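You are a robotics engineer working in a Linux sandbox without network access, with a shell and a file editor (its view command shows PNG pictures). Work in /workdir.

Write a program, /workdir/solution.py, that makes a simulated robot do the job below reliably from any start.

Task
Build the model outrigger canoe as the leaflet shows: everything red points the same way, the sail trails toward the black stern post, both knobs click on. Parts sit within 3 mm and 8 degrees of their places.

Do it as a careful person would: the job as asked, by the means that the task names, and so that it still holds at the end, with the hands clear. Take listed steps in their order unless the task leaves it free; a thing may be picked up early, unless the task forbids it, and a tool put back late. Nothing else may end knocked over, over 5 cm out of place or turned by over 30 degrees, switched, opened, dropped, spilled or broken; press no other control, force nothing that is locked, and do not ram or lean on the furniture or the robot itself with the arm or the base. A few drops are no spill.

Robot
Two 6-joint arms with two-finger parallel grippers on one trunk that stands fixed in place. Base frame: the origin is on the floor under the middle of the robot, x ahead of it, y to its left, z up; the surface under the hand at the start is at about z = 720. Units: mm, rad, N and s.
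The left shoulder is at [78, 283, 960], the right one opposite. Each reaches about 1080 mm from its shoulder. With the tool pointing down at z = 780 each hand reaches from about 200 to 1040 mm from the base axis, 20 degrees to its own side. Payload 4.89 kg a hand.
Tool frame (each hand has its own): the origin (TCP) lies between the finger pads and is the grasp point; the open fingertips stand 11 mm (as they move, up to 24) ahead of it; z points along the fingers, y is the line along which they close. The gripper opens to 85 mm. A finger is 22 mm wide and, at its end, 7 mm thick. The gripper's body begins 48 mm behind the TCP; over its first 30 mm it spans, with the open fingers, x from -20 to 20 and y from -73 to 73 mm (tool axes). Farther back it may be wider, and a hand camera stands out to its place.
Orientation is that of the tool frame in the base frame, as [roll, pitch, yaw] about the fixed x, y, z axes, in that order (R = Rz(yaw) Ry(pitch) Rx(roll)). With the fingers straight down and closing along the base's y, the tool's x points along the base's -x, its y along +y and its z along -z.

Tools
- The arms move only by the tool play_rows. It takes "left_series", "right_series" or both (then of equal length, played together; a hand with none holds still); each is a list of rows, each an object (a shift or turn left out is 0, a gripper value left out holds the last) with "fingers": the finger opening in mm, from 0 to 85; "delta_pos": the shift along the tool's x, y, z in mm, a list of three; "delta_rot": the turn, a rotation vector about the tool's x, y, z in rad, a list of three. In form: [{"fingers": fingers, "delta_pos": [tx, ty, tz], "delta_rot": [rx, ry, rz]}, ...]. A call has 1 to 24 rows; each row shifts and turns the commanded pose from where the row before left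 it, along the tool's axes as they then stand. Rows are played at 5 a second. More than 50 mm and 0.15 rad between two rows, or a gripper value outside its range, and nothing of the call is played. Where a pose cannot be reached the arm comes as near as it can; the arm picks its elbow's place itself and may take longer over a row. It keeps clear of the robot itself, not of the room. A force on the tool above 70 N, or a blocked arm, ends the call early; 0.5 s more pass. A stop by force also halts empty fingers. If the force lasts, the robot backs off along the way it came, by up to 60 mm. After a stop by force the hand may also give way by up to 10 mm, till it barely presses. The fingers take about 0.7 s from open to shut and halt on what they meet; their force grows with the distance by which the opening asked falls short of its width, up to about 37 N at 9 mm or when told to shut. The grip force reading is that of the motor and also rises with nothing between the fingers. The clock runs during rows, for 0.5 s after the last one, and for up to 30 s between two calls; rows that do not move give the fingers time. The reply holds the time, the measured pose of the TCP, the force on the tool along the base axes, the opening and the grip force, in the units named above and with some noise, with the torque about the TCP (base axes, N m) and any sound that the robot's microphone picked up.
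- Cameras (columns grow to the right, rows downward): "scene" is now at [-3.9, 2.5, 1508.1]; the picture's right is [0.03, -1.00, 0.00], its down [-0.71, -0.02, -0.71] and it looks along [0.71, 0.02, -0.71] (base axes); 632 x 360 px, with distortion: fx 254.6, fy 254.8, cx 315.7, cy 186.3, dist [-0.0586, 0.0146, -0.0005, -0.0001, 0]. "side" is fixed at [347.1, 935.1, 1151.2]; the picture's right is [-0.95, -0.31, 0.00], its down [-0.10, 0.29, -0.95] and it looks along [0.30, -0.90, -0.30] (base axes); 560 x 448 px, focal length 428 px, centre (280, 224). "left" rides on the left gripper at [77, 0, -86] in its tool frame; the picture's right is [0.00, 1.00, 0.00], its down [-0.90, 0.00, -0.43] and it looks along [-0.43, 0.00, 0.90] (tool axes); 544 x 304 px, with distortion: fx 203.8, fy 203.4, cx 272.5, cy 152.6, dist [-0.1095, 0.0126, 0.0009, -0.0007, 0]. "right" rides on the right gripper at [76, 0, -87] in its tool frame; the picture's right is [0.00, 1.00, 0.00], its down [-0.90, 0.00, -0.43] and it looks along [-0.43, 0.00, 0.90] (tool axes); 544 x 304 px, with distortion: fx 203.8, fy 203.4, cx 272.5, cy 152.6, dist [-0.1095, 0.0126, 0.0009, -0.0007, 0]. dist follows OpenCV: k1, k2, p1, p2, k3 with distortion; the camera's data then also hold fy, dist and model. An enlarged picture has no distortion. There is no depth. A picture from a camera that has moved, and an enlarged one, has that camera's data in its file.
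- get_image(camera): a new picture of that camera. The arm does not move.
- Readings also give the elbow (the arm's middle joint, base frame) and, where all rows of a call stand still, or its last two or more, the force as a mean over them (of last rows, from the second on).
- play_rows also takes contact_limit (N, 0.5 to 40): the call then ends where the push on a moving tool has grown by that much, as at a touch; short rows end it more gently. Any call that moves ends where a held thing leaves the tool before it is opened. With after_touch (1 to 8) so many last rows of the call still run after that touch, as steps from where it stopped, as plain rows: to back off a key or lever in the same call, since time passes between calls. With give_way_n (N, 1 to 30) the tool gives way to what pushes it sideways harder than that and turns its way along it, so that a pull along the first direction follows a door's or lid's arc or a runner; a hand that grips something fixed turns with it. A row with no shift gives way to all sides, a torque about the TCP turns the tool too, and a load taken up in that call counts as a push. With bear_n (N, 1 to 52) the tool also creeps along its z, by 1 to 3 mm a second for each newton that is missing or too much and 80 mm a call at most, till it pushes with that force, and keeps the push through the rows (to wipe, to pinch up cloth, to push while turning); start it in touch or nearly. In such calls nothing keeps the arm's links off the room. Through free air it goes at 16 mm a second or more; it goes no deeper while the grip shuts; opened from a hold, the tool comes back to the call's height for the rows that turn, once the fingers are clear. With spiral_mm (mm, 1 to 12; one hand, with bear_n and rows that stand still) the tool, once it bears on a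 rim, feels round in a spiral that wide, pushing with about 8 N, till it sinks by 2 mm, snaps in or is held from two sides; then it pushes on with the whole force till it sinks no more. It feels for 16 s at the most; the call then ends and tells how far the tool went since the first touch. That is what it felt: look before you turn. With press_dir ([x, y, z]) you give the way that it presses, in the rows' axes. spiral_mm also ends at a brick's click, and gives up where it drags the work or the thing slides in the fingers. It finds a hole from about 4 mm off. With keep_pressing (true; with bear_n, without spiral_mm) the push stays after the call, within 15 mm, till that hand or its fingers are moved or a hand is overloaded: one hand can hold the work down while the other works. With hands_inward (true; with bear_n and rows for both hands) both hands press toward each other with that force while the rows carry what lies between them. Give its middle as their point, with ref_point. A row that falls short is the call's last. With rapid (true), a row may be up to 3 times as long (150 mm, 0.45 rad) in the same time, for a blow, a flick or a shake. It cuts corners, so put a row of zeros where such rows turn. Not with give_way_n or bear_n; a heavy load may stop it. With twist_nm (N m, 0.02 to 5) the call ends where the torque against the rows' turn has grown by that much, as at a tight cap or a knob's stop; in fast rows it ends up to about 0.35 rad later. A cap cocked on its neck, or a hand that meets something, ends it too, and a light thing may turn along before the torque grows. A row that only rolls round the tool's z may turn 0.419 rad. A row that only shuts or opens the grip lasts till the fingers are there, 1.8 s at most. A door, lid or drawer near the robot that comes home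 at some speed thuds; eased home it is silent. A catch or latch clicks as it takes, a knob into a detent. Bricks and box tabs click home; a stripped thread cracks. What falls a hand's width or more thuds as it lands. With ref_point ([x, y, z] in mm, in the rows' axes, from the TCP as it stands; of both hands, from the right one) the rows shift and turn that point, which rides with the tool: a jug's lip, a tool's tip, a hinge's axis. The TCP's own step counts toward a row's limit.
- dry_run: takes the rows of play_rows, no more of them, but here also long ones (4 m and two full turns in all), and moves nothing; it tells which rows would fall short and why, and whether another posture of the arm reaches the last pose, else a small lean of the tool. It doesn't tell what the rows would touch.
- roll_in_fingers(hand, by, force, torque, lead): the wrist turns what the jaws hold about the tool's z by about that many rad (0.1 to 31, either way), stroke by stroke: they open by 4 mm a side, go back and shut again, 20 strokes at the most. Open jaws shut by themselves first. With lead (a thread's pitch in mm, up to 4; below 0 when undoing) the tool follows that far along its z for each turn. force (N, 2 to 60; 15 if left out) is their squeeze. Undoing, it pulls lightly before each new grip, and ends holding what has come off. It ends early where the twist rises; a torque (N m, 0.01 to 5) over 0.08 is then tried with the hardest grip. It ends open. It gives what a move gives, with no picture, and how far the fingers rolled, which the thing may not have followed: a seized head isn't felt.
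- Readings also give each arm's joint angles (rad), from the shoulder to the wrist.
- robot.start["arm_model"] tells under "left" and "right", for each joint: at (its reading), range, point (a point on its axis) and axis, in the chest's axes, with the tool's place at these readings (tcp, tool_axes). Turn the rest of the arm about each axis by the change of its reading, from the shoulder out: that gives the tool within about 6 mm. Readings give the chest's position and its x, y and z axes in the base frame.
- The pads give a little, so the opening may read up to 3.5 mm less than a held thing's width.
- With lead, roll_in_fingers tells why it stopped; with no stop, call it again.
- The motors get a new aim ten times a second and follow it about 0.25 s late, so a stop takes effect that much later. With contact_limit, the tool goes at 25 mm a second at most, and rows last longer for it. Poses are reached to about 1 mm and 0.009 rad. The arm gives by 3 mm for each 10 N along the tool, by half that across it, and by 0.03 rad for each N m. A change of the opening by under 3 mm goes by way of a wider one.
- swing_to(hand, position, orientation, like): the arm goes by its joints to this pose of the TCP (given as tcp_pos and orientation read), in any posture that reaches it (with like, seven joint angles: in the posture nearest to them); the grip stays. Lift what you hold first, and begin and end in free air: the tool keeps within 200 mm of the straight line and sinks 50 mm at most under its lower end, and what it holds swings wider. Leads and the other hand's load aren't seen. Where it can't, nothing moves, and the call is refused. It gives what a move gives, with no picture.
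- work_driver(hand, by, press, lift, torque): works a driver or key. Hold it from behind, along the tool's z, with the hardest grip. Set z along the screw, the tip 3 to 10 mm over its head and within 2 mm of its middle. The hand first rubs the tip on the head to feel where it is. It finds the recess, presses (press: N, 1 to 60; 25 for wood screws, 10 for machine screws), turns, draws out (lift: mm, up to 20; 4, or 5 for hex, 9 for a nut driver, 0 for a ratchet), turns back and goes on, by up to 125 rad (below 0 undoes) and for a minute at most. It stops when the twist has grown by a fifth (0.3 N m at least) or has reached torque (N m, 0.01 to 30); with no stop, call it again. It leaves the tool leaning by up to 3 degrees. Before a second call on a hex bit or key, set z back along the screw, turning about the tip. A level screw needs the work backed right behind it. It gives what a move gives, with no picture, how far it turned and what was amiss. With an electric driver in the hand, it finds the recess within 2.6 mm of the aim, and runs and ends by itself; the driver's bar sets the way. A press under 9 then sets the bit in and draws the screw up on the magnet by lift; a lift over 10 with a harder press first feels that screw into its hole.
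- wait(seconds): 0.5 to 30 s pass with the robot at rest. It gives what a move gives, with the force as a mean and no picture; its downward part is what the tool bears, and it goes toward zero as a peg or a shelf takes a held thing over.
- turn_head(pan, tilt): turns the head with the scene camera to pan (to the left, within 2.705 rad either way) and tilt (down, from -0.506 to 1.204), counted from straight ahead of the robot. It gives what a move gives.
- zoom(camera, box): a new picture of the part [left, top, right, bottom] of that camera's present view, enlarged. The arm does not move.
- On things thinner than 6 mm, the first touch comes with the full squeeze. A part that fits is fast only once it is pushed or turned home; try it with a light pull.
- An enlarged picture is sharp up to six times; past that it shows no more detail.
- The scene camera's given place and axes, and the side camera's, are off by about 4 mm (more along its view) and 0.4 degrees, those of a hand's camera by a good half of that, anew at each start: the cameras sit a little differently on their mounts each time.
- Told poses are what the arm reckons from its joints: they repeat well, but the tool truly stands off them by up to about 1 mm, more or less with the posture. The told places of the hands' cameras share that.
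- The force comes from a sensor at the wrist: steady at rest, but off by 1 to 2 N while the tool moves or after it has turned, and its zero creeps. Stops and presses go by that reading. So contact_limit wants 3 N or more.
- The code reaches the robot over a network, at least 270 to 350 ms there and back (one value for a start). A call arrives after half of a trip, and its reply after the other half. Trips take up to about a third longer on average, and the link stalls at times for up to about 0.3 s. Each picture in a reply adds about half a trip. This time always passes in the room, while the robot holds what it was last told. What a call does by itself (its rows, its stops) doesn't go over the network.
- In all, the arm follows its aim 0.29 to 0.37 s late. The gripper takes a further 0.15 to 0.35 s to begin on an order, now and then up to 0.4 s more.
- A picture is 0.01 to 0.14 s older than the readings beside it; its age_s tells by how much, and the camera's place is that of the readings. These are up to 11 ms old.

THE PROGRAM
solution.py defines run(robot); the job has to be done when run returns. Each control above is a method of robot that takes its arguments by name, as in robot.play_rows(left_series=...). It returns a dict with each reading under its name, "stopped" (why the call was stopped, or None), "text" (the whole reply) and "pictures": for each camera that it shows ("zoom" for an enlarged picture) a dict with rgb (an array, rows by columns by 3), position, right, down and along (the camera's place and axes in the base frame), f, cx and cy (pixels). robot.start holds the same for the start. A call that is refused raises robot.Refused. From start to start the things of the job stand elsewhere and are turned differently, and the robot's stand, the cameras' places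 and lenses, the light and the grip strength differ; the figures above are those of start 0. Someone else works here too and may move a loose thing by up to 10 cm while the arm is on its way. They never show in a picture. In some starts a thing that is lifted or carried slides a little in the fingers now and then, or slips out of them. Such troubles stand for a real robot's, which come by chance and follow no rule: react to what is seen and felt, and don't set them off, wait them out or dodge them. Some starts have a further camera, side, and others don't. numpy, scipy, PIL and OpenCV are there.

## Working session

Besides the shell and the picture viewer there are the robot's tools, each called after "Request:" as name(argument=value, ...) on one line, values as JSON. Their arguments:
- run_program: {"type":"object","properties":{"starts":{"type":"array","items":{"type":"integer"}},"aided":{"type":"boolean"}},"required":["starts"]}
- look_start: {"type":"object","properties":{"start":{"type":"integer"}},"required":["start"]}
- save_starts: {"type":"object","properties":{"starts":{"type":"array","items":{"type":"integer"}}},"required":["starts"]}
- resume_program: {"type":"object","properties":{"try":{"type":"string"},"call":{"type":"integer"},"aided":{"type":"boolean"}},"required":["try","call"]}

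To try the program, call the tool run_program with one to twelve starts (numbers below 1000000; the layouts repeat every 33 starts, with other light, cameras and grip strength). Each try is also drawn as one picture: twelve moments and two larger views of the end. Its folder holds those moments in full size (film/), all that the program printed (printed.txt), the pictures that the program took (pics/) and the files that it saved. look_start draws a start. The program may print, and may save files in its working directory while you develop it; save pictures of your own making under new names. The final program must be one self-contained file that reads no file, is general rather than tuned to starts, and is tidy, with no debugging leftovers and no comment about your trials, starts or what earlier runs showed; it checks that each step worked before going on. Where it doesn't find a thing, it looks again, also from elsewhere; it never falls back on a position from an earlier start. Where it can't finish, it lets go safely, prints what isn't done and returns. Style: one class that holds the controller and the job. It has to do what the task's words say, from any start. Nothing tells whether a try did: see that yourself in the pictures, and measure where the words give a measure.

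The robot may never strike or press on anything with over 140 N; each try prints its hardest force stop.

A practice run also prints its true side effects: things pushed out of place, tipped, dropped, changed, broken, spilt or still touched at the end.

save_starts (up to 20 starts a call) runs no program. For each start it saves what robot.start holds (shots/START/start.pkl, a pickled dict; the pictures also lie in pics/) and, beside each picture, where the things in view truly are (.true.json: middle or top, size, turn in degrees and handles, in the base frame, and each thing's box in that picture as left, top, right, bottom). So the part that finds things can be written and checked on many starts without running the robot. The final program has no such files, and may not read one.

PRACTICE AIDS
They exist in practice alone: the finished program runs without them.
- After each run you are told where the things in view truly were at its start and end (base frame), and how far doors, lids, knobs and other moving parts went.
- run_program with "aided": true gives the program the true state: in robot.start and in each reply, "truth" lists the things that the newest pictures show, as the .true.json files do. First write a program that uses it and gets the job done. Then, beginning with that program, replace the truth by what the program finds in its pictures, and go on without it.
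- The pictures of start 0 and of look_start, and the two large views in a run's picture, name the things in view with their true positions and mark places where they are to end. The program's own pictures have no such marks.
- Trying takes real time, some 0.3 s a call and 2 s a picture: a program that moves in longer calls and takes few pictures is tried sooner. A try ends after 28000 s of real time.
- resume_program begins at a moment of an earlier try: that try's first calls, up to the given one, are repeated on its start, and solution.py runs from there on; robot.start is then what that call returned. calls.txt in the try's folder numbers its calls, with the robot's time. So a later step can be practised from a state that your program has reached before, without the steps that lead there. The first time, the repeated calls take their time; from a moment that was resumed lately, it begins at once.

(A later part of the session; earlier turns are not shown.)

```bash
cd /workdir && cat src/21_find.py
```

```text
    @staticmethod
    def told_pose(picture):
        return axes_frame(picture["position"], np.array(picture["down"]), np.array(picture["along"]))

    def look(self, camera, points, margin=1.15):
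        """An enlarged view from this camera that just takes in these points."""
        lens = self.lenses[camera]
        pose = self.tool(camera) @ self.mount[camera] if camera in SIDE else self.told_pose(lens) @ self.trim
        local = apply(inv(pose), points)
        flat = np.clip(local[:, :2] / np.maximum(local[:, 2:], 10), (-1.2, -0.8), (1.2, 0.8))
        (k1, k2), square = lens.get("dist", (0, 0))[:2], (flat ** 2).sum(1, keepdims=True)
        pixels = flat * (1 + k1 * square + k2 * square ** 2) * lens["f"] + (lens["cx"], lens["cy"])
        size = np.array(lens["rgb"].shape[1::-1])
        half = size / 2 * np.clip((np.ptp(pixels, axis=0) / size).max() * margin, 1 / 6, 0.85)
        middle = np.clip((pixels.min(0) + pixels.max(0)) / 2, half, size - half)
        reply = self.robot.zoom(camera=camera, box=np.r_[middle - half, middle + half].round(1).tolist())
        view = self.make_view(reply["pictures"]["zoom"], pose)
        for hand in SIDE:
            if hand == camera or norm(self.tool(hand)[:3, 3] - pose[:3, 3]) < 300:
                view.blinds.append((finger_shape(self.opening(hand)), self.tool(hand)))
        return view

    def calibrate(self, hand):
        """Finds how the hand's camera truly sits, from its view of the fingers."""
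        self.travel(hand, axes_frame((470, 220 * SIDE[hand], self.table + 270), Y, np.array([-0.2, 0, -1])))
        for width in (80, 60, 70):
            self.set_fingers(hand, width)
            fingers, tool = finger_shape(self.opening(hand)), self.tool(hand)
            view = self.look(hand, apply(tool, corners_of(fingers[:2])), 1.05)
            view.blinds = []
            found = self.fit([view], fingers[:2], tool, [2.5] * 3 + [0.003] * 3, [(fingers[2:], tool)], view.pose)
            if found.support > 0.6:
                self.mount[hand] = inv(found.pose) @ view.pose
                return
        raise RuntimeError(f"the {hand} camera does not show the fingers")

    # ------------------------------------------------------------ finding things

    def votes(self, view):
        """How much each pixel looks pale, red, brown and dark, against the table around it."""
        if view.votes is None:
            distance = norm(self.on_level(view, view.size / 2, self.table)[0] - view.pose[:3, 3])
            shrink = np.clip(distance / view.f / 4, 0.03, 0.6)
            small = cv2.resize(view.tint, None, fx=shrink, fy=shrink, interpolation=cv2.INTER_AREA)
            light = small[small[..., 0] >= np.percentile(small[..., 0], 80) - 1.5]
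            usual = np.r_[np.median(light[:, 0]), np.percentile(light[:, 1:], 35, axis=0)]
            plain = (abs(small - usual)[..., 1:] < (0.45, 0.25)).all(2) & (small[..., 0] > usual[0] - 1.1)
            nearest = ndimage.distance_transform_edt(~plain, return_distances=False, return_indices=True)
            gain = np.array([40, 120, 120], np.float32)
            ground = np.clip(small[tuple(nearest)] * gain + 128, 0, 255).astype(np.uint8)
            ground = cv2.medianBlur(np.pad(ground, ((12, 12), (12, 12), (0, 0)), "symmetric"), 25)[12:-12, 12:-12]
            ground = cv2.resize((ground - np.float32(127.5)) / gain, tuple(view.size))
            ground[..., 0] = np.maximum(ground[..., 0], usual[0] - 0.3)
            light, yellow, red = cv2.split(cv2.GaussianBlur(view.tint - ground, (0, 0), 0.8))

            def ramp(value, low, high):
                return np.clip((value - low) / (high - low), 0, 1)

            ruddy, scarlet = ramp(red - 0.3 * yellow, 0.12, 0.22), ramp(red - 0.4 * yellow, 0.62, 0.85)
            pale = ramp(yellow, 0.09, 0.22) * (1 - ruddy)
            view.votes = cv2.merge([pale, scarlet, ruddy - scarlet, ramp(-light, 0.6, 1.2) * (1 - ruddy - pale)])
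        return view.votes

    def cover(self, view, shape, pose):
        """Pixels spread over a shape as this view shows it, their depths and colours, and its area."""
        drawn = self.project(view, apply(pose, corners_of(shape)))
        pixels = np.stack(np.meshgrid(*np.linspace(drawn.min(0), drawn.max(0), 40).T), 2).reshape(-1, 2)
        depth, colour, _ = self.trace(view, pixels, [(shape, pose)])
        own = colour != TABLE
        area = np.prod(np.ptp(drawn, axis=0) / 39 / view.f) * (depth[own] ** 2).sum()
        return pixels[own], depth[own], colour[own], area

    def propose(self, view, shape, pose, turns, place, known=False):
        """Turns and slides a shape over a place, to where the colours suit it; (merit, pose), best first."""
        votes = self.votes(view)
        if view.known is not known:
            view.known = known
            view.merits = 1.2 * votes + 0.6 * votes[..., :3].sum(2, keepdims=True) + 0.3 * votes[..., 3:] - 0.8
            view.merits[known] = view.merits[[0, -1]] = view.merits[:, [0, -1]] = -0.05
        pixels, depth, colour, area = self.cover(view, shape, pose)
        few = self.random.permutation(len(pixels))[:int(700 / np.sqrt(len(turns) + 8))]
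        points = view.pose[:3, 3] + self.rays(view, pixels[few]) * depth[few, None]
        pivot, layers = frame(apply(pose, middle_of(shape))), np.minimum(colour[few], DARK) - 1
        target, results = self.project(view, place), [(0.0, pose)]
        for turn in turns if len(few) else ():
            change = pivot @ frame(turn=Z * turn) @ inv(pivot)
            turned = apply(change, points)
            drawn = self.project(view, turned)
            columns, rows = (np.clip(along + (aim + 0.5 - along[:, None]), 0, size - 1).astype(int)
                             for along, aim, size in zip(drawn.T, target, view.size))
            merits = view.merits[rows, columns, layers].mean(1)
            anchor = turned[merits.argmax()]
            shift = self.on_level(view, target, anchor[2])[0] - anchor
            results.append((merits.max() * area, frame(shift) @ change @ pose))
        return sorted(results, key=lambda result: -result[0])

    def check(self, view, shape, pose, spread, others, pivot=None):
        """Fits a shape, and adds how much of it is in sight and how well edges and colours agree."""
        found = self.fit([view], shape, pose, spread, others, pivot)
        found.seen, found.belief = 0.0, 0.0
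        pixels, depth, colour, _ = self.cover(view, shape, found.pose)
        shown = (((pixels > 0) & (pixels < view.size - 1)).all(1)
                 & (self.trace(view, pixels, [*others, *view.blinds])[0] > depth - 1))
        if found.count and shown.any():
            column, row = np.rint(pixels[shown]).astype(int).T
            votes, colour = self.votes(view)[row, column], colour[shown]
            agreement = min(1.0, 0.3 + 1.4 * votes[np.arange(len(votes)), np.minimum(colour, DARK) - 1].mean())
            if (colour == RED).sum() > 3:
                agreement *= min(1.0, 0.5 + 1.5 * votes[colour == RED, 1:3].sum(1).mean())
            agreement *= max(0.5, 1 - 4 * (votes[:, 1] * (colour == PALE)).mean())
            found.seen, found.belief = shown.mean(), found.support * agreement
        return found

    def ground_under(self, point):
        """The height of the table, stand or block under a point."""
        for name, slab in (("hull", HULL[1]), ("block", BLOCK[0])):
            if name in self.fixtures:
                local = apply(inv(self.fixtures[name]), point)[:2]
                if (local > slab.low[:2]).all() and (local < slab.high[:2]).all():
                    return self.table + slab.high[2]
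        return self.table

    def blobs(self, view, mask, least):
        """The thickest places of the patches in a mask that cover over least mm2, largest first."""
        count, labels, stats, _ = cv2.connectedComponentsWithStats(mask.astype(np.uint8))
        thickness = cv2.distanceTransform(np.pad(mask, 1).astype(np.uint8), cv2.DIST_L2, 3)[1:-1, 1:-1]
        cores = np.reshape(ndimage.maximum_position(thickness, labels, range(count)), (-1, 2))[1:, ::-1]
        places = self.on_level(view, cores, self.table + 12)
        areas = stats[1:, 4] * (norm(places - view.pose[:3, 3], axis=1) / view.f) ** 2
        return [places[i] for i in np.argsort(-areas) if areas[i] > least]

    def explained(self, view):
        """The pixels that show a known thing or lie outside the work area."""
        rows, columns = np.mgrid[1:view.size[1]:3, 1:view.size[0]:3]
        pixels = np.c_[columns.ravel(), rows.ravel()].astype(float)
        colour = self.trace(view, pixels, self.bodies() + self.keep_out() + view.blinds)[1]
        spots = apply(inv(self.fixtures["hull"]), self.on_level(view, pixels, self.table))[:, :2]
        outside = ((spots < WORK_AREA[0]) | (spots > WORK_AREA[1])).any(1)
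        mask = (outside | (colour != TABLE)).reshape(rows.shape).astype(np.uint8)
        bare = (~outside & (colour == DARK)).reshape(rows.shape).astype(np.uint8)
        return [cv2.resize(layer, tuple(view.size)) for layer in (mask - bare, mask)]

    def discover(self, view, names):
        """Adds parts of these kinds for the coloured patches that nothing known accounts for."""
        votes, tried, masks = self.votes(view), [], None
        scale = view.f / norm(self.on_level(view, view.size / 2, self.table)[0] - view.pose[:3, 3])
        brush = np.ones((2 * int(1.5 * scale) + 3,) * 2, np.uint8)
        coloured, dark = (cv2.morphologyEx((layer > 0.5).astype(np.uint8), cv2.MORPH_OPEN, brush[1:-1, 1:-1]) > 0
                          for layer in (votes[..., :3].sum(2), votes[..., 3] * ("stern post" in names)))
        for _ in range(14):
            masks = masks or [cv2.dilate(mask, brush) > 0 for mask in self.explained(view)]
            places = [place for place in self.blobs(view, (coloured & ~masks[0]) | (dark & ~masks[1]), 50)
                      if all(norm(place - other) > 8 for other in tried)]
            if not places:
                return
            tried.append(places[0])
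            part = self.identify(view, names, places[0], masks[0] | (dark & masks[1]))
            if part:
                self.loose.append(part)
                masks = None

    def identify(self, view, names, place, known):
        """The part of one of these kinds that lies at a place, if any fits."""
        ground, guesses = frame((*place[:2], self.ground_under(place))), []
        for kind in (KINDS[name] for name in names):
            count = 24 + int(np.ptp(corners_of(kind.shape), axis=0).max() / 6)
            for number, rest in enumerate(kind.rests):
                turns = np.arange(1 if len(kind.same) > 2 and abs(rest[2, 2]) > 0.9 else count) * 2 * np.pi / count
                likely = 1 if number < kind.usual else 0.8
                for _, pose in self.propose(view, kind.shape, ground @ rest, turns, place, known)[:min(len(turns), 3)]:
                    merit, pose = self.propose(view, kind.shape, pose, np.array([-2, 0, 2]) / count, place, known)[0]
                    guesses.append((merit * likely, kind, pose))
        guesses.sort(key=lambda guess: -guess[0])
        best, part, tried = 0, None, []
        for merit, kind, pose in guesses:
            if merit > max(0.6 * guesses[0][0], 40) and tried.count(kind.name) < 3:
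                tried.append(kind.name)
                found = self.check(view, kind.shape, pose, (2, 2, 0.3, 0.01, 0.01, 0.06), self.bodies())
                apart = gap_to_bodies(apply(found.pose, [[middle_of(kind.shape)]]), [3], self.bodies(), np.ones(1)) > 0
                if found.belief > 0.45 and found.seen > 0.6 and found.belief * merit > best and apart:
                    best = found.belief * merit
                    part = SimpleNamespace(kind=kind, pose=found.pose, belief=found.belief * found.seen)
        return part

    def missing(self):
        """The kinds of which fewer parts are known than the kit has."""
        known = [part.kind.name for part in (*self.loose, *self.built.values(), self.held) if part]
        return [name for name, kind in KINDS.items() if known.count(name) < kind.count]

    def forget(self, part):
        self.loose = [other for other in self.loose if other is not part]

    def observe(self, view):
        """Brings what is known about the things in this view up to date."""
        for name, pose in list(self.fixtures.items()):
            if name != "hull":
                found = self.fit([view], FIXTURES[name], pose, (3, 3, 0.1, 1e-3, 1e-3, 0.01), self.bodies(name))
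                if found.support > 0.5 and found.count > 120:
                    self.fixtures[name] = found.pose
        doubtful = []
        for part in list(self.loose):
            found = self.check(view, part.kind.shape, part.pose, (3, 3, 0.3, 0.005, 0.005, 0.04), self.bodies(part))
            if found.seen > 0.45 and found.belief > 0.4:
                part.pose, part.belief = found.pose, max(part.belief, found.belief * found.seen)
                if found.seen > 0.8 and part.belief < 0.6:
                    doubtful.append(part)
            elif found.seen > 0.45 and found.belief < 0.27:
                self.forget(part)
        for name, place in IN_BLOCK:
            if "block" in self.fixtures and name in self.missing():
                found = self.check(view, SHAPES[name], self.fixtures["block"] @ frame(place),
                                   (2, 2, 0.3, 0.01, 0.01, 0.05), self.bodies())
                if found.seen > 0.6 and found.belief > 0.36:
                    self.loose.append(SimpleNamespace(kind=KINDS[name], pose=found.pose, belief=found.belief))
        built = [part.kind.name for part in self.built.values()]
        alike = [name for name in ("float", "boom", "seat", "strut", "knob", "prow board")
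                 if built.count(name) < KINDS[name].count]
        for part in doubtful:
            if part.kind.name in alike:
                self.forget(part)
                rival = self.identify(view, alike, apply(part.pose, middle_of(part.kind.shape)), False)
                self.loose.append(rival if rival and rival.belief > part.belief + 0.05 else part)
        self.discover(view, sorted({*alike, *self.missing()}))

    def find_fixture(self, view, name, shape, places, turns):
        """Looks for a large thing over these places; tells whether it was found."""
        guesses = []
        for place in places:
            pose = frame((*place[:2], self.table)) @ frame(-middle_of(shape) * (1, 1, 0))
            for _, pose in self.propose(view, shape, pose, turns, place)[:3]:
                for _ in range(2):
                    merit, pose = self.propose(view, shape, pose, (-0.06, 0, 0.06), place)[0]
                guesses.append((merit, pose))
        fits = [self.check(view, shape, pose, (7, 7, 0.1, 1e-3, 1e-3, 0.06), self.bodies(name))
                for _, pose in sorted(guesses, key=lambda guess: -guess[0])[:3]]
        best = max(fits, key=lambda found: found.belief * found.seen, default=None)
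        if best is None or best.belief < 0.35:
            return False
        self.move_fixture(name, best.pose)
        return True

    def move_fixture(self, name, pose):
        if name == "hull":
            for part in self.built.values():
                part.pose = pose @ inv(self.fixtures[name]) @ part.pose
        self.fixtures[name] = pose

    def overview(self):
        """Finds the hull, the parts block, the leaflet and the rack with the head's camera."""
        for hand in SIDE:
            self.park(hand)
        all_round = np.arange(36) * np.pi / 18
        for pan in (0.0, 0.3, -0.3):
            self.state = self.robot.turn_head(pan=pan, tilt=0.8)
            self.lenses["scene"] = self.robot.get_image(camera="scene")["pictures"]["scene"]
            field = [(600, 600, self.table), (600, -650, self.table), (1100, 0, self.table + 250)]
            view = self.look("scene", apply(frame(turn=Z * pan), field), 1.0)
            votes = self.votes(view)
            brush = np.ones((7, 7), np.uint8)
            brown, dark = ([place for place in self.blobs(
                view, cv2.morphologyEx((layer > 0.5).astype(np.uint8), cv2.MORPH_OPEN, brush), 1500)
                if 400 < place[0] < 1200] for layer in (votes[..., 1] + votes[..., 2], votes[..., 1:].sum(2)))
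            if self.find_fixture(view, "hull", HULL, brown[:4], all_round):
                break
        else:
            raise RuntimeError("the hull is not to be seen")
        hull = self.fixtures["hull"]
        upright = [solid(piece.colour, piece.points + place) for name, place in IN_BLOCK[:3]
                   if name in self.missing() for piece in SHAPES[name]]
        beside = [place for place in dark if norm(place - hull[:3, 3]) > 180]
        self.find_fixture(view, "block", BLOCK + upright, beside[:5] + [apply(hull, (-320, -40, 0))], all_round)
        self.find_fixture(view, "rack", RACK, [place for place in beside if apply(inv(hull), place)[0] > 0][:3],
                          turn_of(hull)[2] + np.linspace(-0.3, 0.3, 5))
        fits = [self.fit([view], LEAFLET, hull @ frame((x, y, 0)), (14, 14, 0.1, 1e-3, 1e-3, 0.04),
                         self.bodies("leaflet")) for x in (-50, 0, 50) for y in (90, 135, 180)]
        self.fixtures["leaflet"] = max(fits, key=lambda found: found.support).pose

    def survey(self):
        """Looks the whole table over with the head's camera."""
        for ys, x in product(((-130, 400), (-400, -60)), (-280, 30, 340)):
            corners = list(product((x - 260, x + 260), ys, [0]))
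            self.observe(self.look("scene", apply(self.fixtures["hull"], corners), 1.0))

    def peer(self, point, distance, hands=SIDE, without=None):
        """Brings a hand's camera to where it has a clear view of a point; tells which hand."""
        ways = [(0, 0), *product((0.25, 0.5, 0.75, 1.0), np.arange(12) * np.pi / 6)]
        slants = np.array([slant for slant, _ in ways])
        outward = np.array([(np.sin(s) * np.cos(a), np.sin(s) * np.sin(a), np.cos(s)) for s, a in ways])
        steps = np.arange(30, distance, 8)
        open_view = gap_to_bodies(point + outward[:, None] * steps[:, None], np.ones(len(steps)),
                                  self.bodies(without), np.full(len(ways), float(ROOMY)))
        cameras = np.array([axes_frame(point + way * distance * far, Y, -way) @ spin @ frame(turn=X * -0.12)
                            for way in outward for far in (1, 1.4) for spin in spins(12)])
        demerits = np.repeat(4 * slants + 0.5 * (ROOMY - open_view), 24) + np.tile(np.repeat((0, 2), 12), len(ways))
        choices = []
        for hand in hands:
            tools = cameras @ inv(self.mount[hand])
            joints, good = joints_for(hand, tools)
            good[good] = self.room(hand, joints[good], self.load_balls(hand)) >= ROOMY
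            effort = 0.6 * norm((joints - self.joints(hand)) * JOINT_COST, axis=1)
            effort += norm(point - arm_root(hand)) / 50 + self.random.uniform(0, 0.5, len(tools))
            choices += [(demerits[i] + effort[i], hand, tools[i]) for i in np.flatnonzero(good)]
        if not choices:
            raise RuntimeError("no camera can be brought to look there")
        _, hand, tool = min(choices, key=lambda choice: choice[0])
        self.park(OTHER[hand])
        self.travel(hand, tool)
        return hand

    def inspect(self, point, radius, without=None):
        """Takes a close look at the table around a point."""
        hand = self.peer(point, 110 + radius, without=without)
        self.observe(self.look(hand, [point + radius * spin[:3, 0] for spin in spins(12)], 1.0))

    def measure_hull(self):
        """Measures the hull from close by, and corrects the head's camera and its findings by that."""
        for _ in range(3):
            rough = self.fixtures["hull"]
            hand = self.peer(apply(rough, (0, -45, DECK)), 230)
            view = self.look(hand, apply(rough, corners_of(HULL)), 1.05)
            found = self.check(view, HULL, rough, (8, 8, 0.1, 1e-4, 1e-4, 0.02), self.bodies("hull"))
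            if found.belief > 0.4:
                break
        else:
            raise RuntimeError("the hull cannot be measured")
        change, head = found.pose @ inv(rough), self.told_pose(self.lenses["scene"])
        self.trim = inv(head) @ change @ head @ self.trim
        self.fixtures = {name: change @ pose for name, pose in self.fixtures.items()}
        for part in self.loose:
            part.pose = change @ part.pose

    def measure_table(self, hand):
        """Finds the table's height by a light touch of the fingertips at a free spot."""
        tip = fingertip(0) - 0.7
        spots = [frame((x, y, 0)) for y in (-260, -330) for x in (0, 80, -80, 160, -160)]
        tools = np.array([axes_frame((self.fixtures["hull"] @ spot)[:3, 3] + Z * tip, Y, -Z) for spot in spots])
        gaps = gap_to_bodies(tools[:, None, :3, 3], [50], self.bodies(), np.full(len(tools), float(ROOMY)))
        tool = tools[gaps.argmax()]
        self.set_fingers(hand, 0)
        self.travel(hand, frame(Z * 60) @ tool)
        self.glide(hand, frame(Z * 12) @ tool)
        if not self.feel(hand, frame(Z * -15) @ tool, 1.0, 4):
            raise RuntimeError("the table is not where it is seen")
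        rise = self.tool(hand)[2, 3] - tip - self.table
        self.table += rise
        self.fixtures = {name: frame(Z * rise) @ pose for name, pose in self.fixtures.items()}
        for part in self.loose:
            part.pose = frame(Z * rise) @ part.pose
        self.glide(hand, frame(Z * 60) @ tool)

    def search(self, name):
        """Looks for a part with the hands' cameras, first where the head's camera cannot see."""
        spots = apply(self.fixtures["hull"], list(product(*map(range, *WORK_AREA, (30, 30)), [8])))
        eye = np.array(self.lenses["scene"]["position"])
        sight = spots[:, None] + unit(eye - spots)[:, None] * np.arange(0, 380, 8)[:, None]
        hidden = gap_to_bodies(sight, np.full(sight.shape[1], 8), self.bodies(), np.ones(len(spots))) < 0
        taken = gap_to_bodies(sight[:, :1], [7], [(LEAFLET, self.fixtures["leaflet"])], np.ones(len(spots))) < 0
        promise = np.where(hidden, 1.0, 0.03) * ~taken
        promise[[self.ground_under(spot) > self.table for spot in spots]] *= 0.2
        near = cdist(spots, spots) < 110
        while name in self.missing() and (near @ promise).max() > 0.25:
            best = (near @ promise * ~taken).argmax()
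            promise[near[best]] = 0
            try:
                self.inspect(spots[best], 130)
            except RuntimeError as trouble:
                print(f"while looking for the {name}: {trouble}")
```

```bash
cd /workdir && cat src/30_job.py
```

```text
    # ------------------------------------------------------------ planning

    def place_of(self, number):
        return self.fixtures["hull"] @ frame(STEPS[number][1])

    def awkwardness(self, hand, part, poses, grips, widths, rise):
        """How awkward each grip is on the part at each of these poses, and the tool's pose for it.

        The hand must also be free to come and go along its fingers, and to rise with the part.
        """
        same = part.kind.same
        tools = np.array(poses)[:, None, None] @ (same @ grips[:, None])
        flat, openings = tools.reshape(-1, 4, 4), np.tile(np.repeat(widths, len(same)), len(poses))
        tilt = np.arccos(np.clip(-flat[:, 2, 2], -1, 1))
        gaps, strain = np.where(tilt < QUARTER + 0.05, ROOMY, -1.0), np.zeros(len(flat))
        bodies = self.bodies(part) + self.keep_out()
        for (back, up), width in product(((0, 0), (BACK_OFF, 0), (0, rise), (BACK_OFF / 2, 0), (0, rise / 2)),
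                                         set(widths)):
            live = np.flatnonzero((gaps > 0) & (openings == width))
            joints, good = joints_for(hand, frame(Z * up) @ flat[live] @ frame(-Z * back))
            gaps[live[~good]], live, joints = -1, live[good], joints[good]
            if len(live):
                margins = np.minimum(joints - JOINT_LOW, JOINT_HIGH - joints)
                strain[live] = np.maximum(strain[live], np.exp(-margins / 0.15).sum(1)
                                          + 0.03 * norm(joints - self.joints(hand), axis=1))
                centres, radii = self.arm_balls(hand, joints, hand_balls(opening_for(width)))
                low = (centres[..., 2] - radii).min(1) < self.table - 0.1
                gaps[live] = gap_to_bodies(centres, radii, bodies, np.where(low, -ROOMY, gaps[live]))
        costs = np.where(gaps > 0, 1.5 * tilt ** 2 + 3 * strain + 4 * np.exp(-abs(gaps) / 4), np.inf)
        costs = costs.reshape(tools.shape[:3])
        return costs.min(2), np.take_along_axis(tools, costs.argmin(2)[..., None, None, None], 2)[:, :, 0]

    def stages(self, part):
        """Poses in which a part could be set down on a free spot in front of the stand."""
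        kind, balls = part.kind, part_balls(part.kind.name)
        poses = np.array([self.fixtures["hull"] @ frame((x, -270, 0)) @ turn @ rest
                          for x in (0, -110, 110) for rest in kind.rests[:kind.usual]
                          for turn in spins(1 if len(kind.same) > 2 and abs(rest[2, 2]) > 0.9 else 8)])
        gaps = gap_to_bodies(carried(poses, balls), balls[:, 3] + 20, self.bodies(part), np.ones(len(poses)))
        return poses[gaps >= min(gaps.max(), 0)]

    def placing_costs(self, hand, part, number):
        grips = grips_of(part.kind.name)
        return 2 * grips.demerits + self.awkwardness(hand, part, [self.place_of(number)], grips.poses, grips.widths,
                                                     part.kind.depth + HOVER)[0][0]

    def best_stage(self, hand, part, number, poses, widths, costs):
        """Where, and with which of these grips, to set a part down so that it can be built in from there."""
        stages, grips = self.stages(part), grips_of(part.kind.name)
        onward = np.full(len(stages), 60.0)
        for taker in SIDE:
            put = self.placing_costs(taker, part, number)
            best = np.argsort(put)[:40]
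            take = self.awkwardness(taker, part, stages, grips.poses[best], grips.widths[best], LIFT)[0]
            onward = np.minimum(onward, (take + put[best]).min(1))
        total, tools = self.awkwardness(hand, part, stages, poses, widths, LIFT)
        total += costs + onward[:, None]
        stage, index = np.unravel_index(total.argmin(), total.shape)
        return SimpleNamespace(cost=total.min(), index=index, pose=stages[stage], tool=tools[stage, index])

    def best_meeting(self, hand, part, number, poses, widths, costs):
        """Where, and with which of these grips, to offer a part to the other hand, and how that takes it."""
        taker, grips = OTHER[hand], grips_of(part.kind.name)
        put = np.where(grips.plain, 0, 1) + self.placing_costs(taker, part, number)
        takes = np.argsort(put)[:40]
        middle = apply(self.fixtures["hull"], (0, -270, 110 + np.ptp(corners_of(part.kind.shape)[:, 2]) / 2))
        meetings = np.array([frame(middle * (1, 0, 1), X * roll) @ frame(turn=turn) @ frame(-middle_of(part.kind.shape))
                             for roll in (0, 0.39, 0.79, -0.39) for turn in Rotation.create_group("O").as_rotvec()])
        lone = SimpleNamespace(kind=SimpleNamespace(same=np.eye(4)[None]))
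        give, offers = self.awkwardness(hand, lone, meetings, poses, widths, 0)
        take, reaches = self.awkwardness(taker, lone, meetings, grips.poses[takes], grips.widths[takes], 0)
        gaps = np.zeros((len(poses), len(takes)))
        for (i, j), _ in np.ndenumerate(gaps):
            own, other = hand_balls(opening_for(widths[i])), hand_balls(opening_for(grips.widths[takes[j]]))
            gaps[i, j] = gap_to_balls(carried(poses[[i]], own), own[:, 3],
                                      apply(grips.poses[takes[j]], other[:, :3]), other[:, 3])[0]
        wrists = [SIDE[hand] * (tools[..., 1, 3] - TOOL_LENGTH * tools[..., 1, 2]) for tools in (offers, reaches)]
        total = ((give / 2 + costs)[:, :, None] + (take / 2 + put[takes])[:, None] + 12 * np.exp(-abs(gaps) / 8)
                 + np.where((gaps > 5) & (wrists[0][:, :, None] - wrists[1][:, None] > 200), 0, np.inf))
        meeting, index, j = np.unravel_index(total.argmin(), total.shape)
        return SimpleNamespace(cost=total.min(), index=index, tool=offers[meeting, index],
                               grip=grips.poses[takes[j]], width=grips.widths[takes[j]])

    def routes(self, part, number):
        """Ways to pick a part up for a step, each with what is to be done with it next.

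        Only if no plain way is good is it handed over, set down, or turned by the closing fingers.
        """
        grips, routes = grips_of(part.kind.name), []
        middle, balls = frame(apply(part.pose, middle_of(part.kind.shape))), part_balls(part.kind.name)
        off_middle = norm(grips.poses[:, :3, 3] + 15 * grips.poses[:, :3, 2] - middle_of(part.kind.shape), axis=1)
        for turn in (0, 0.2, -0.2, 0.4, -0.4):
            pose, widths = middle @ frame(turn=Z * turn) @ inv(middle) @ part.pose, grips.widths + 28 * abs(turn)
            if turn and (len(part.kind.same) > 2 or gap_to_bodies(
                    carried(pose[None], balls), balls[:, 3], self.bodies(part), np.ones(1))[0] < 0):
                continue
            takes = {hand: self.awkwardness(hand, part, [pose], grips.poses, widths, LIFT) for hand in SIDE}
            for change, planner in ((None, None), (self.hand_over, self.best_meeting), (self.set_down, self.best_stage)):
                for hand, ((costs,), (tools,)) in takes.items():
                    costs = costs + (np.where(off_middle < 20, DETOUR + 10 * abs(turn), np.inf) if turn else 0)
                    best = np.argsort(costs + grips.demerits)[:30]
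                    if not np.isfinite(costs[best[0]]):
                        continue
                    if change:
                        plan = planner(hand, part, number, grips.poses[best], grips.widths[best],
                                       (costs + grips.demerits)[best])
                        index, cost = best[plan.index], plan.cost + DETOUR
                    else:
                        costs += self.placing_costs(hand, part, number)
                        index, cost = costs.argmin(), costs.min()
                    if np.isfinite(cost):
                        routes.append(SimpleNamespace(cost=cost, part=part, hand=hand, change=change, tool=tools[index],
                                                      grip=grips.poses[index], width=grips.widths[index],
                                                      opening=opening_for(widths[index])))
                if any(route.cost < DETOUR + (12 if change else 4) for route in routes):
                    return routes
        return routes

    # ------------------------------------------------------------ handling

    def candidates(self, name):
        """The parts of a kind that are best seen, as many as are still to be built."""
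        wanted = KINDS[name].count - sum(part.kind.name == name for part in self.built.values())
        return sorted((part for part in self.loose if part.kind.name == name), key=lambda part: -part.belief)[:wanted]

    def find(self, name):
        if not self.candidates(name):
            self.overview()
            self.survey()
        if not self.candidates(name):
            self.search(name)
        if not self.candidates(name):
            raise RuntimeError(f"no {name} is to be seen")

    def approach(self, number):
        """Brings a hand before a part for this step, and makes sure that it still lies there."""
        name = STEPS[number][0]
        for _ in range(8):
            self.find(name)
            routes = [route for part in self.candidates(name) for route in self.routes(part, number)]
            if not routes:
                raise RuntimeError(f"no grip reaches the {name}")
            route = min(routes, key=lambda route: route.cost)
            hand, part, before = route.hand, route.part, route.part.pose
            self.park(OTHER[hand])
            if abs(self.opening(hand) - route.opening) > 1.5:
                self.set_fingers(hand, route.opening)
            self.travel(hand, route.tool @ frame(-Z * BACK_OFF))
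            around = apply(route.tool, [40 * spin[:3, 0] + 20 * Z for spin in spins(8)])
            self.observe(self.look(hand, np.r_[apply(before, corners_of(part.kind.shape)), around]))
            if not any(other is part for other in self.loose):
                self.inspect(before[:3, 3], 150)
                continue
            route.tool = part.pose @ inv(before) @ route.tool
            return route
        raise RuntimeError(f"the {name} does not stay in its place")

    def is_firm(self, hold):
        return -4 < self.opening(hold.hand) - hold.width < 2.5

    def holding(self):
        if not self.is_firm(self.held):
            raise RuntimeError(f"the {self.held.kind.name} has slipped")

    def grasp(self, hand, kind, tool, grip, width):
        """Moves in along the fingers and shuts them; gives the hold if the part is between them."""
        self.glide(hand, tool @ frame(-Z * (BACK_OFF - 8)))
        if not self.feel(hand, tool, 4, 8):
            opening = self.opening(hand)
            self.set_fingers(hand, max(width - 14, 0))
            miss = inv(tool) @ self.tool(hand)
            hold = SimpleNamespace(hand=hand, kind=kind, width=width,
                                   grip=grip @ frame(miss[:3, 3] * (1, 0, 1), turn_of(miss) * Y))
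            if self.is_firm(hold):
                return hold
            self.set_fingers(hand, min(opening, 85))
        self.glide(hand, tool @ frame(-Z * BACK_OFF), 8)
        raise RuntimeError(f"the fingers did not get hold of the {kind.name}")

    def pick(self, route):
        self.held = self.grasp(route.hand, route.part.kind, route.tool, route.grip, route.width)
        self.forget(route.part)
        self.glide(route.hand, frame(Z * LIFT) @ route.tool, 8)
        self.holding()

    def held_pose(self):
        return self.tool(self.held.hand) @ inv(self.held.grip)

    def measure_grip(self, view):
        """Finds how the part sits between the fingers."""
        held, tool = self.held, self.tool(self.held.hand)
        pivot = tool @ frame(Z * (fingertip(held.width) - 5))
        for slide, swing in ((1.0, 0.02), (4, 0.15)):
            found = self.fit([view], held.kind.shape, self.held_pose(), (slide, 0.3, slide, 0.005, swing, 0.005),
                             self.bodies(), pivot)
            if found.support > 0.45:
                held.grip = inv(found.pose) @ tool
                break
        return found

    def release(self):
        hand, width = self.held.hand, self.held.width
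        self.set_fingers(hand, max(opening_for(width) - 2, self.opening(hand)))
        self.held = None
        self.glide(hand, self.aim[hand] @ frame(-Z * BACK_OFF), 8)

    def set_down(self, number):
        """Lays the held part on the table, where the next grip for its step will be easiest."""
        held = self.held
        stage = self.best_stage(held.hand, held, number, held.grip[None], [held.width], 0)
        if not np.isfinite(stage.cost):
            raise RuntimeError(f"there is no room to set the {held.kind.name} down")
        self.travel(held.hand, frame(Z * LIFT) @ stage.tool)
        self.holding()
        self.glide(held.hand, frame(Z * 10) @ stage.tool)
        self.feel(held.hand, frame(Z * -1) @ stage.tool, 1.5, 4)
        self.loose.append(SimpleNamespace(kind=held.kind, pose=stage.pose, belief=1.0))
        self.release()

    def hand_over(self, number):
        """Passes the held part to the other hand, in a grip that can build it in."""
        held, taker = self.held, OTHER[self.held.hand]
        meeting = self.best_meeting(held.hand, held, number, held.grip[None], [held.width], 0)
        if not np.isfinite(meeting.cost):
            raise RuntimeError(f"the {held.kind.name} cannot be handed over")
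        self.travel(held.hand, meeting.tool)
        self.set_fingers(taker, opening_for(meeting.width))
        self.travel(taker, self.held_pose() @ meeting.grip @ frame(-Z * BACK_OFF))
        self.holding()
        self.measure_grip(self.look(taker, apply(self.held_pose(), corners_of(held.kind.shape)), 1.4))
        hold = self.grasp(taker, held.kind, self.held_pose() @ meeting.grip, meeting.grip, meeting.width)
        self.release()
        self.held = hold
        self.park(held.hand)

    def line_up(self, number, turn):
        """Measures part and canoe in one picture; gives the tool's pose for the part at home."""
        held = self.held
        corners = corners_of(held.kind.shape)
        points = np.r_[apply(self.held_pose(), corners), apply(self.place_of(number), corners)]
        near = self.tool(held.hand)[:3, 3]
        view = self.look(held.hand, near + np.clip(points - near, -95, 95), 1.3)
        self.measure_grip(view)
        hull = self.fixtures["hull"]
        canoe = HULL + [solid(piece.colour, apply(inv(hull) @ part.pose, piece.points))
                        for part in self.built.values() for piece in part.kind.shape]
        found = self.fit([view], canoe, hull, (1, 1, 0.5, 1e-4, 1e-4, 0.003), [(held.kind.shape, self.held_pose())],
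                         frame(self.place_of(number)[:3, 3]))
        if found.support > 0.35:
            hull = found.pose
        return hull @ frame(STEPS[number][1]) @ turn @ held.grip

    def press(self, hand, force):
        """Pushes straight down with this force, allowing for the arm's give, and eases off."""
        start = self.aim[hand]
        give = start[:3, :3].T @ (-Z * force) * (0.15, 0.15, 0.3)
        self.feel(hand, start @ frame(1.3 * give + 3 * unit(give)), 1.0, force)

    def insert(self, number):
        held, hand, kind = self.held, self.held.hand, self.held.kind
        costs, tools = self.awkwardness(hand, held, [self.place_of(number)], held.grip[None], [held.width],
                                        kind.depth + HOVER)
        turn = inv(self.place_of(number)) @ tools[0, 0] @ inv(held.grip)
        if not np.isfinite(costs[0, 0]):
            raise RuntimeError(f"the {kind.name} cannot be put in with this grip")
        self.travel(hand, frame(Z * (kind.depth + HOVER)) @ tools[0, 0])
        self.holding()
        self.glide(hand, frame(Z * (kind.depth + 12)) @ tools[0, 0])
        home = self.line_up(number, turn)
        self.glide(hand, frame(Z * (kind.depth + 3)) @ home, 5)
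        self.feel(hand, frame(Z * -4) @ home, 1.5, 8)
        for _ in range(2):
            if self.tool(hand)[2, 3] - home[2, 3] > 4:
                self.play(hand, [{}] * 4, bear_n=12, spiral_mm=3, press_dir=(-home[2, :3]).tolist())
                self.aim[hand] = self.tool(hand)
        self.press(hand, 35 if kind.name == "knob" else 12)
        self.holding()
        if self.tool(hand)[2, 3] - home[2, 3] > 2.5:
            self.glide(hand, frame(Z * (kind.depth + HOVER)) @ home, 5)
            raise RuntimeError(f"the {kind.name} does not go home")
        self.glide(hand, self.tool(hand))
        self.built[number] = SimpleNamespace(kind=kind, pose=self.place_of(number))
        self.release()
        self.verify(hand, number)

    def verify(self, hand, number):
        part = self.built[number]
        view = self.look(hand, apply(part.pose, corners_of(part.kind.shape)), 1.5)
        return self.check(view, part.kind.shape, part.pose, (1.5, 1.5, 1.5, 0.02, 0.02, 0.02), self.bodies(part))

    # ------------------------------------------------------------ the job

    def prepare(self):
        self.overview()
        self.survey()
        for hand in SIDE:
            self.calibrate(hand)
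        self.park("left")
        self.measure_table("right")
        self.measure_hull()
        for name in self.missing():
            self.search(name)

    def build(self, number):
        for _ in range(3):
            route = self.approach(number)
            self.pick(route)
            if route.change:
                route.change(number)
            if self.held:
                return self.insert(number)
        raise RuntimeError(f"no grip on the {STEPS[number][0]} will do")
```

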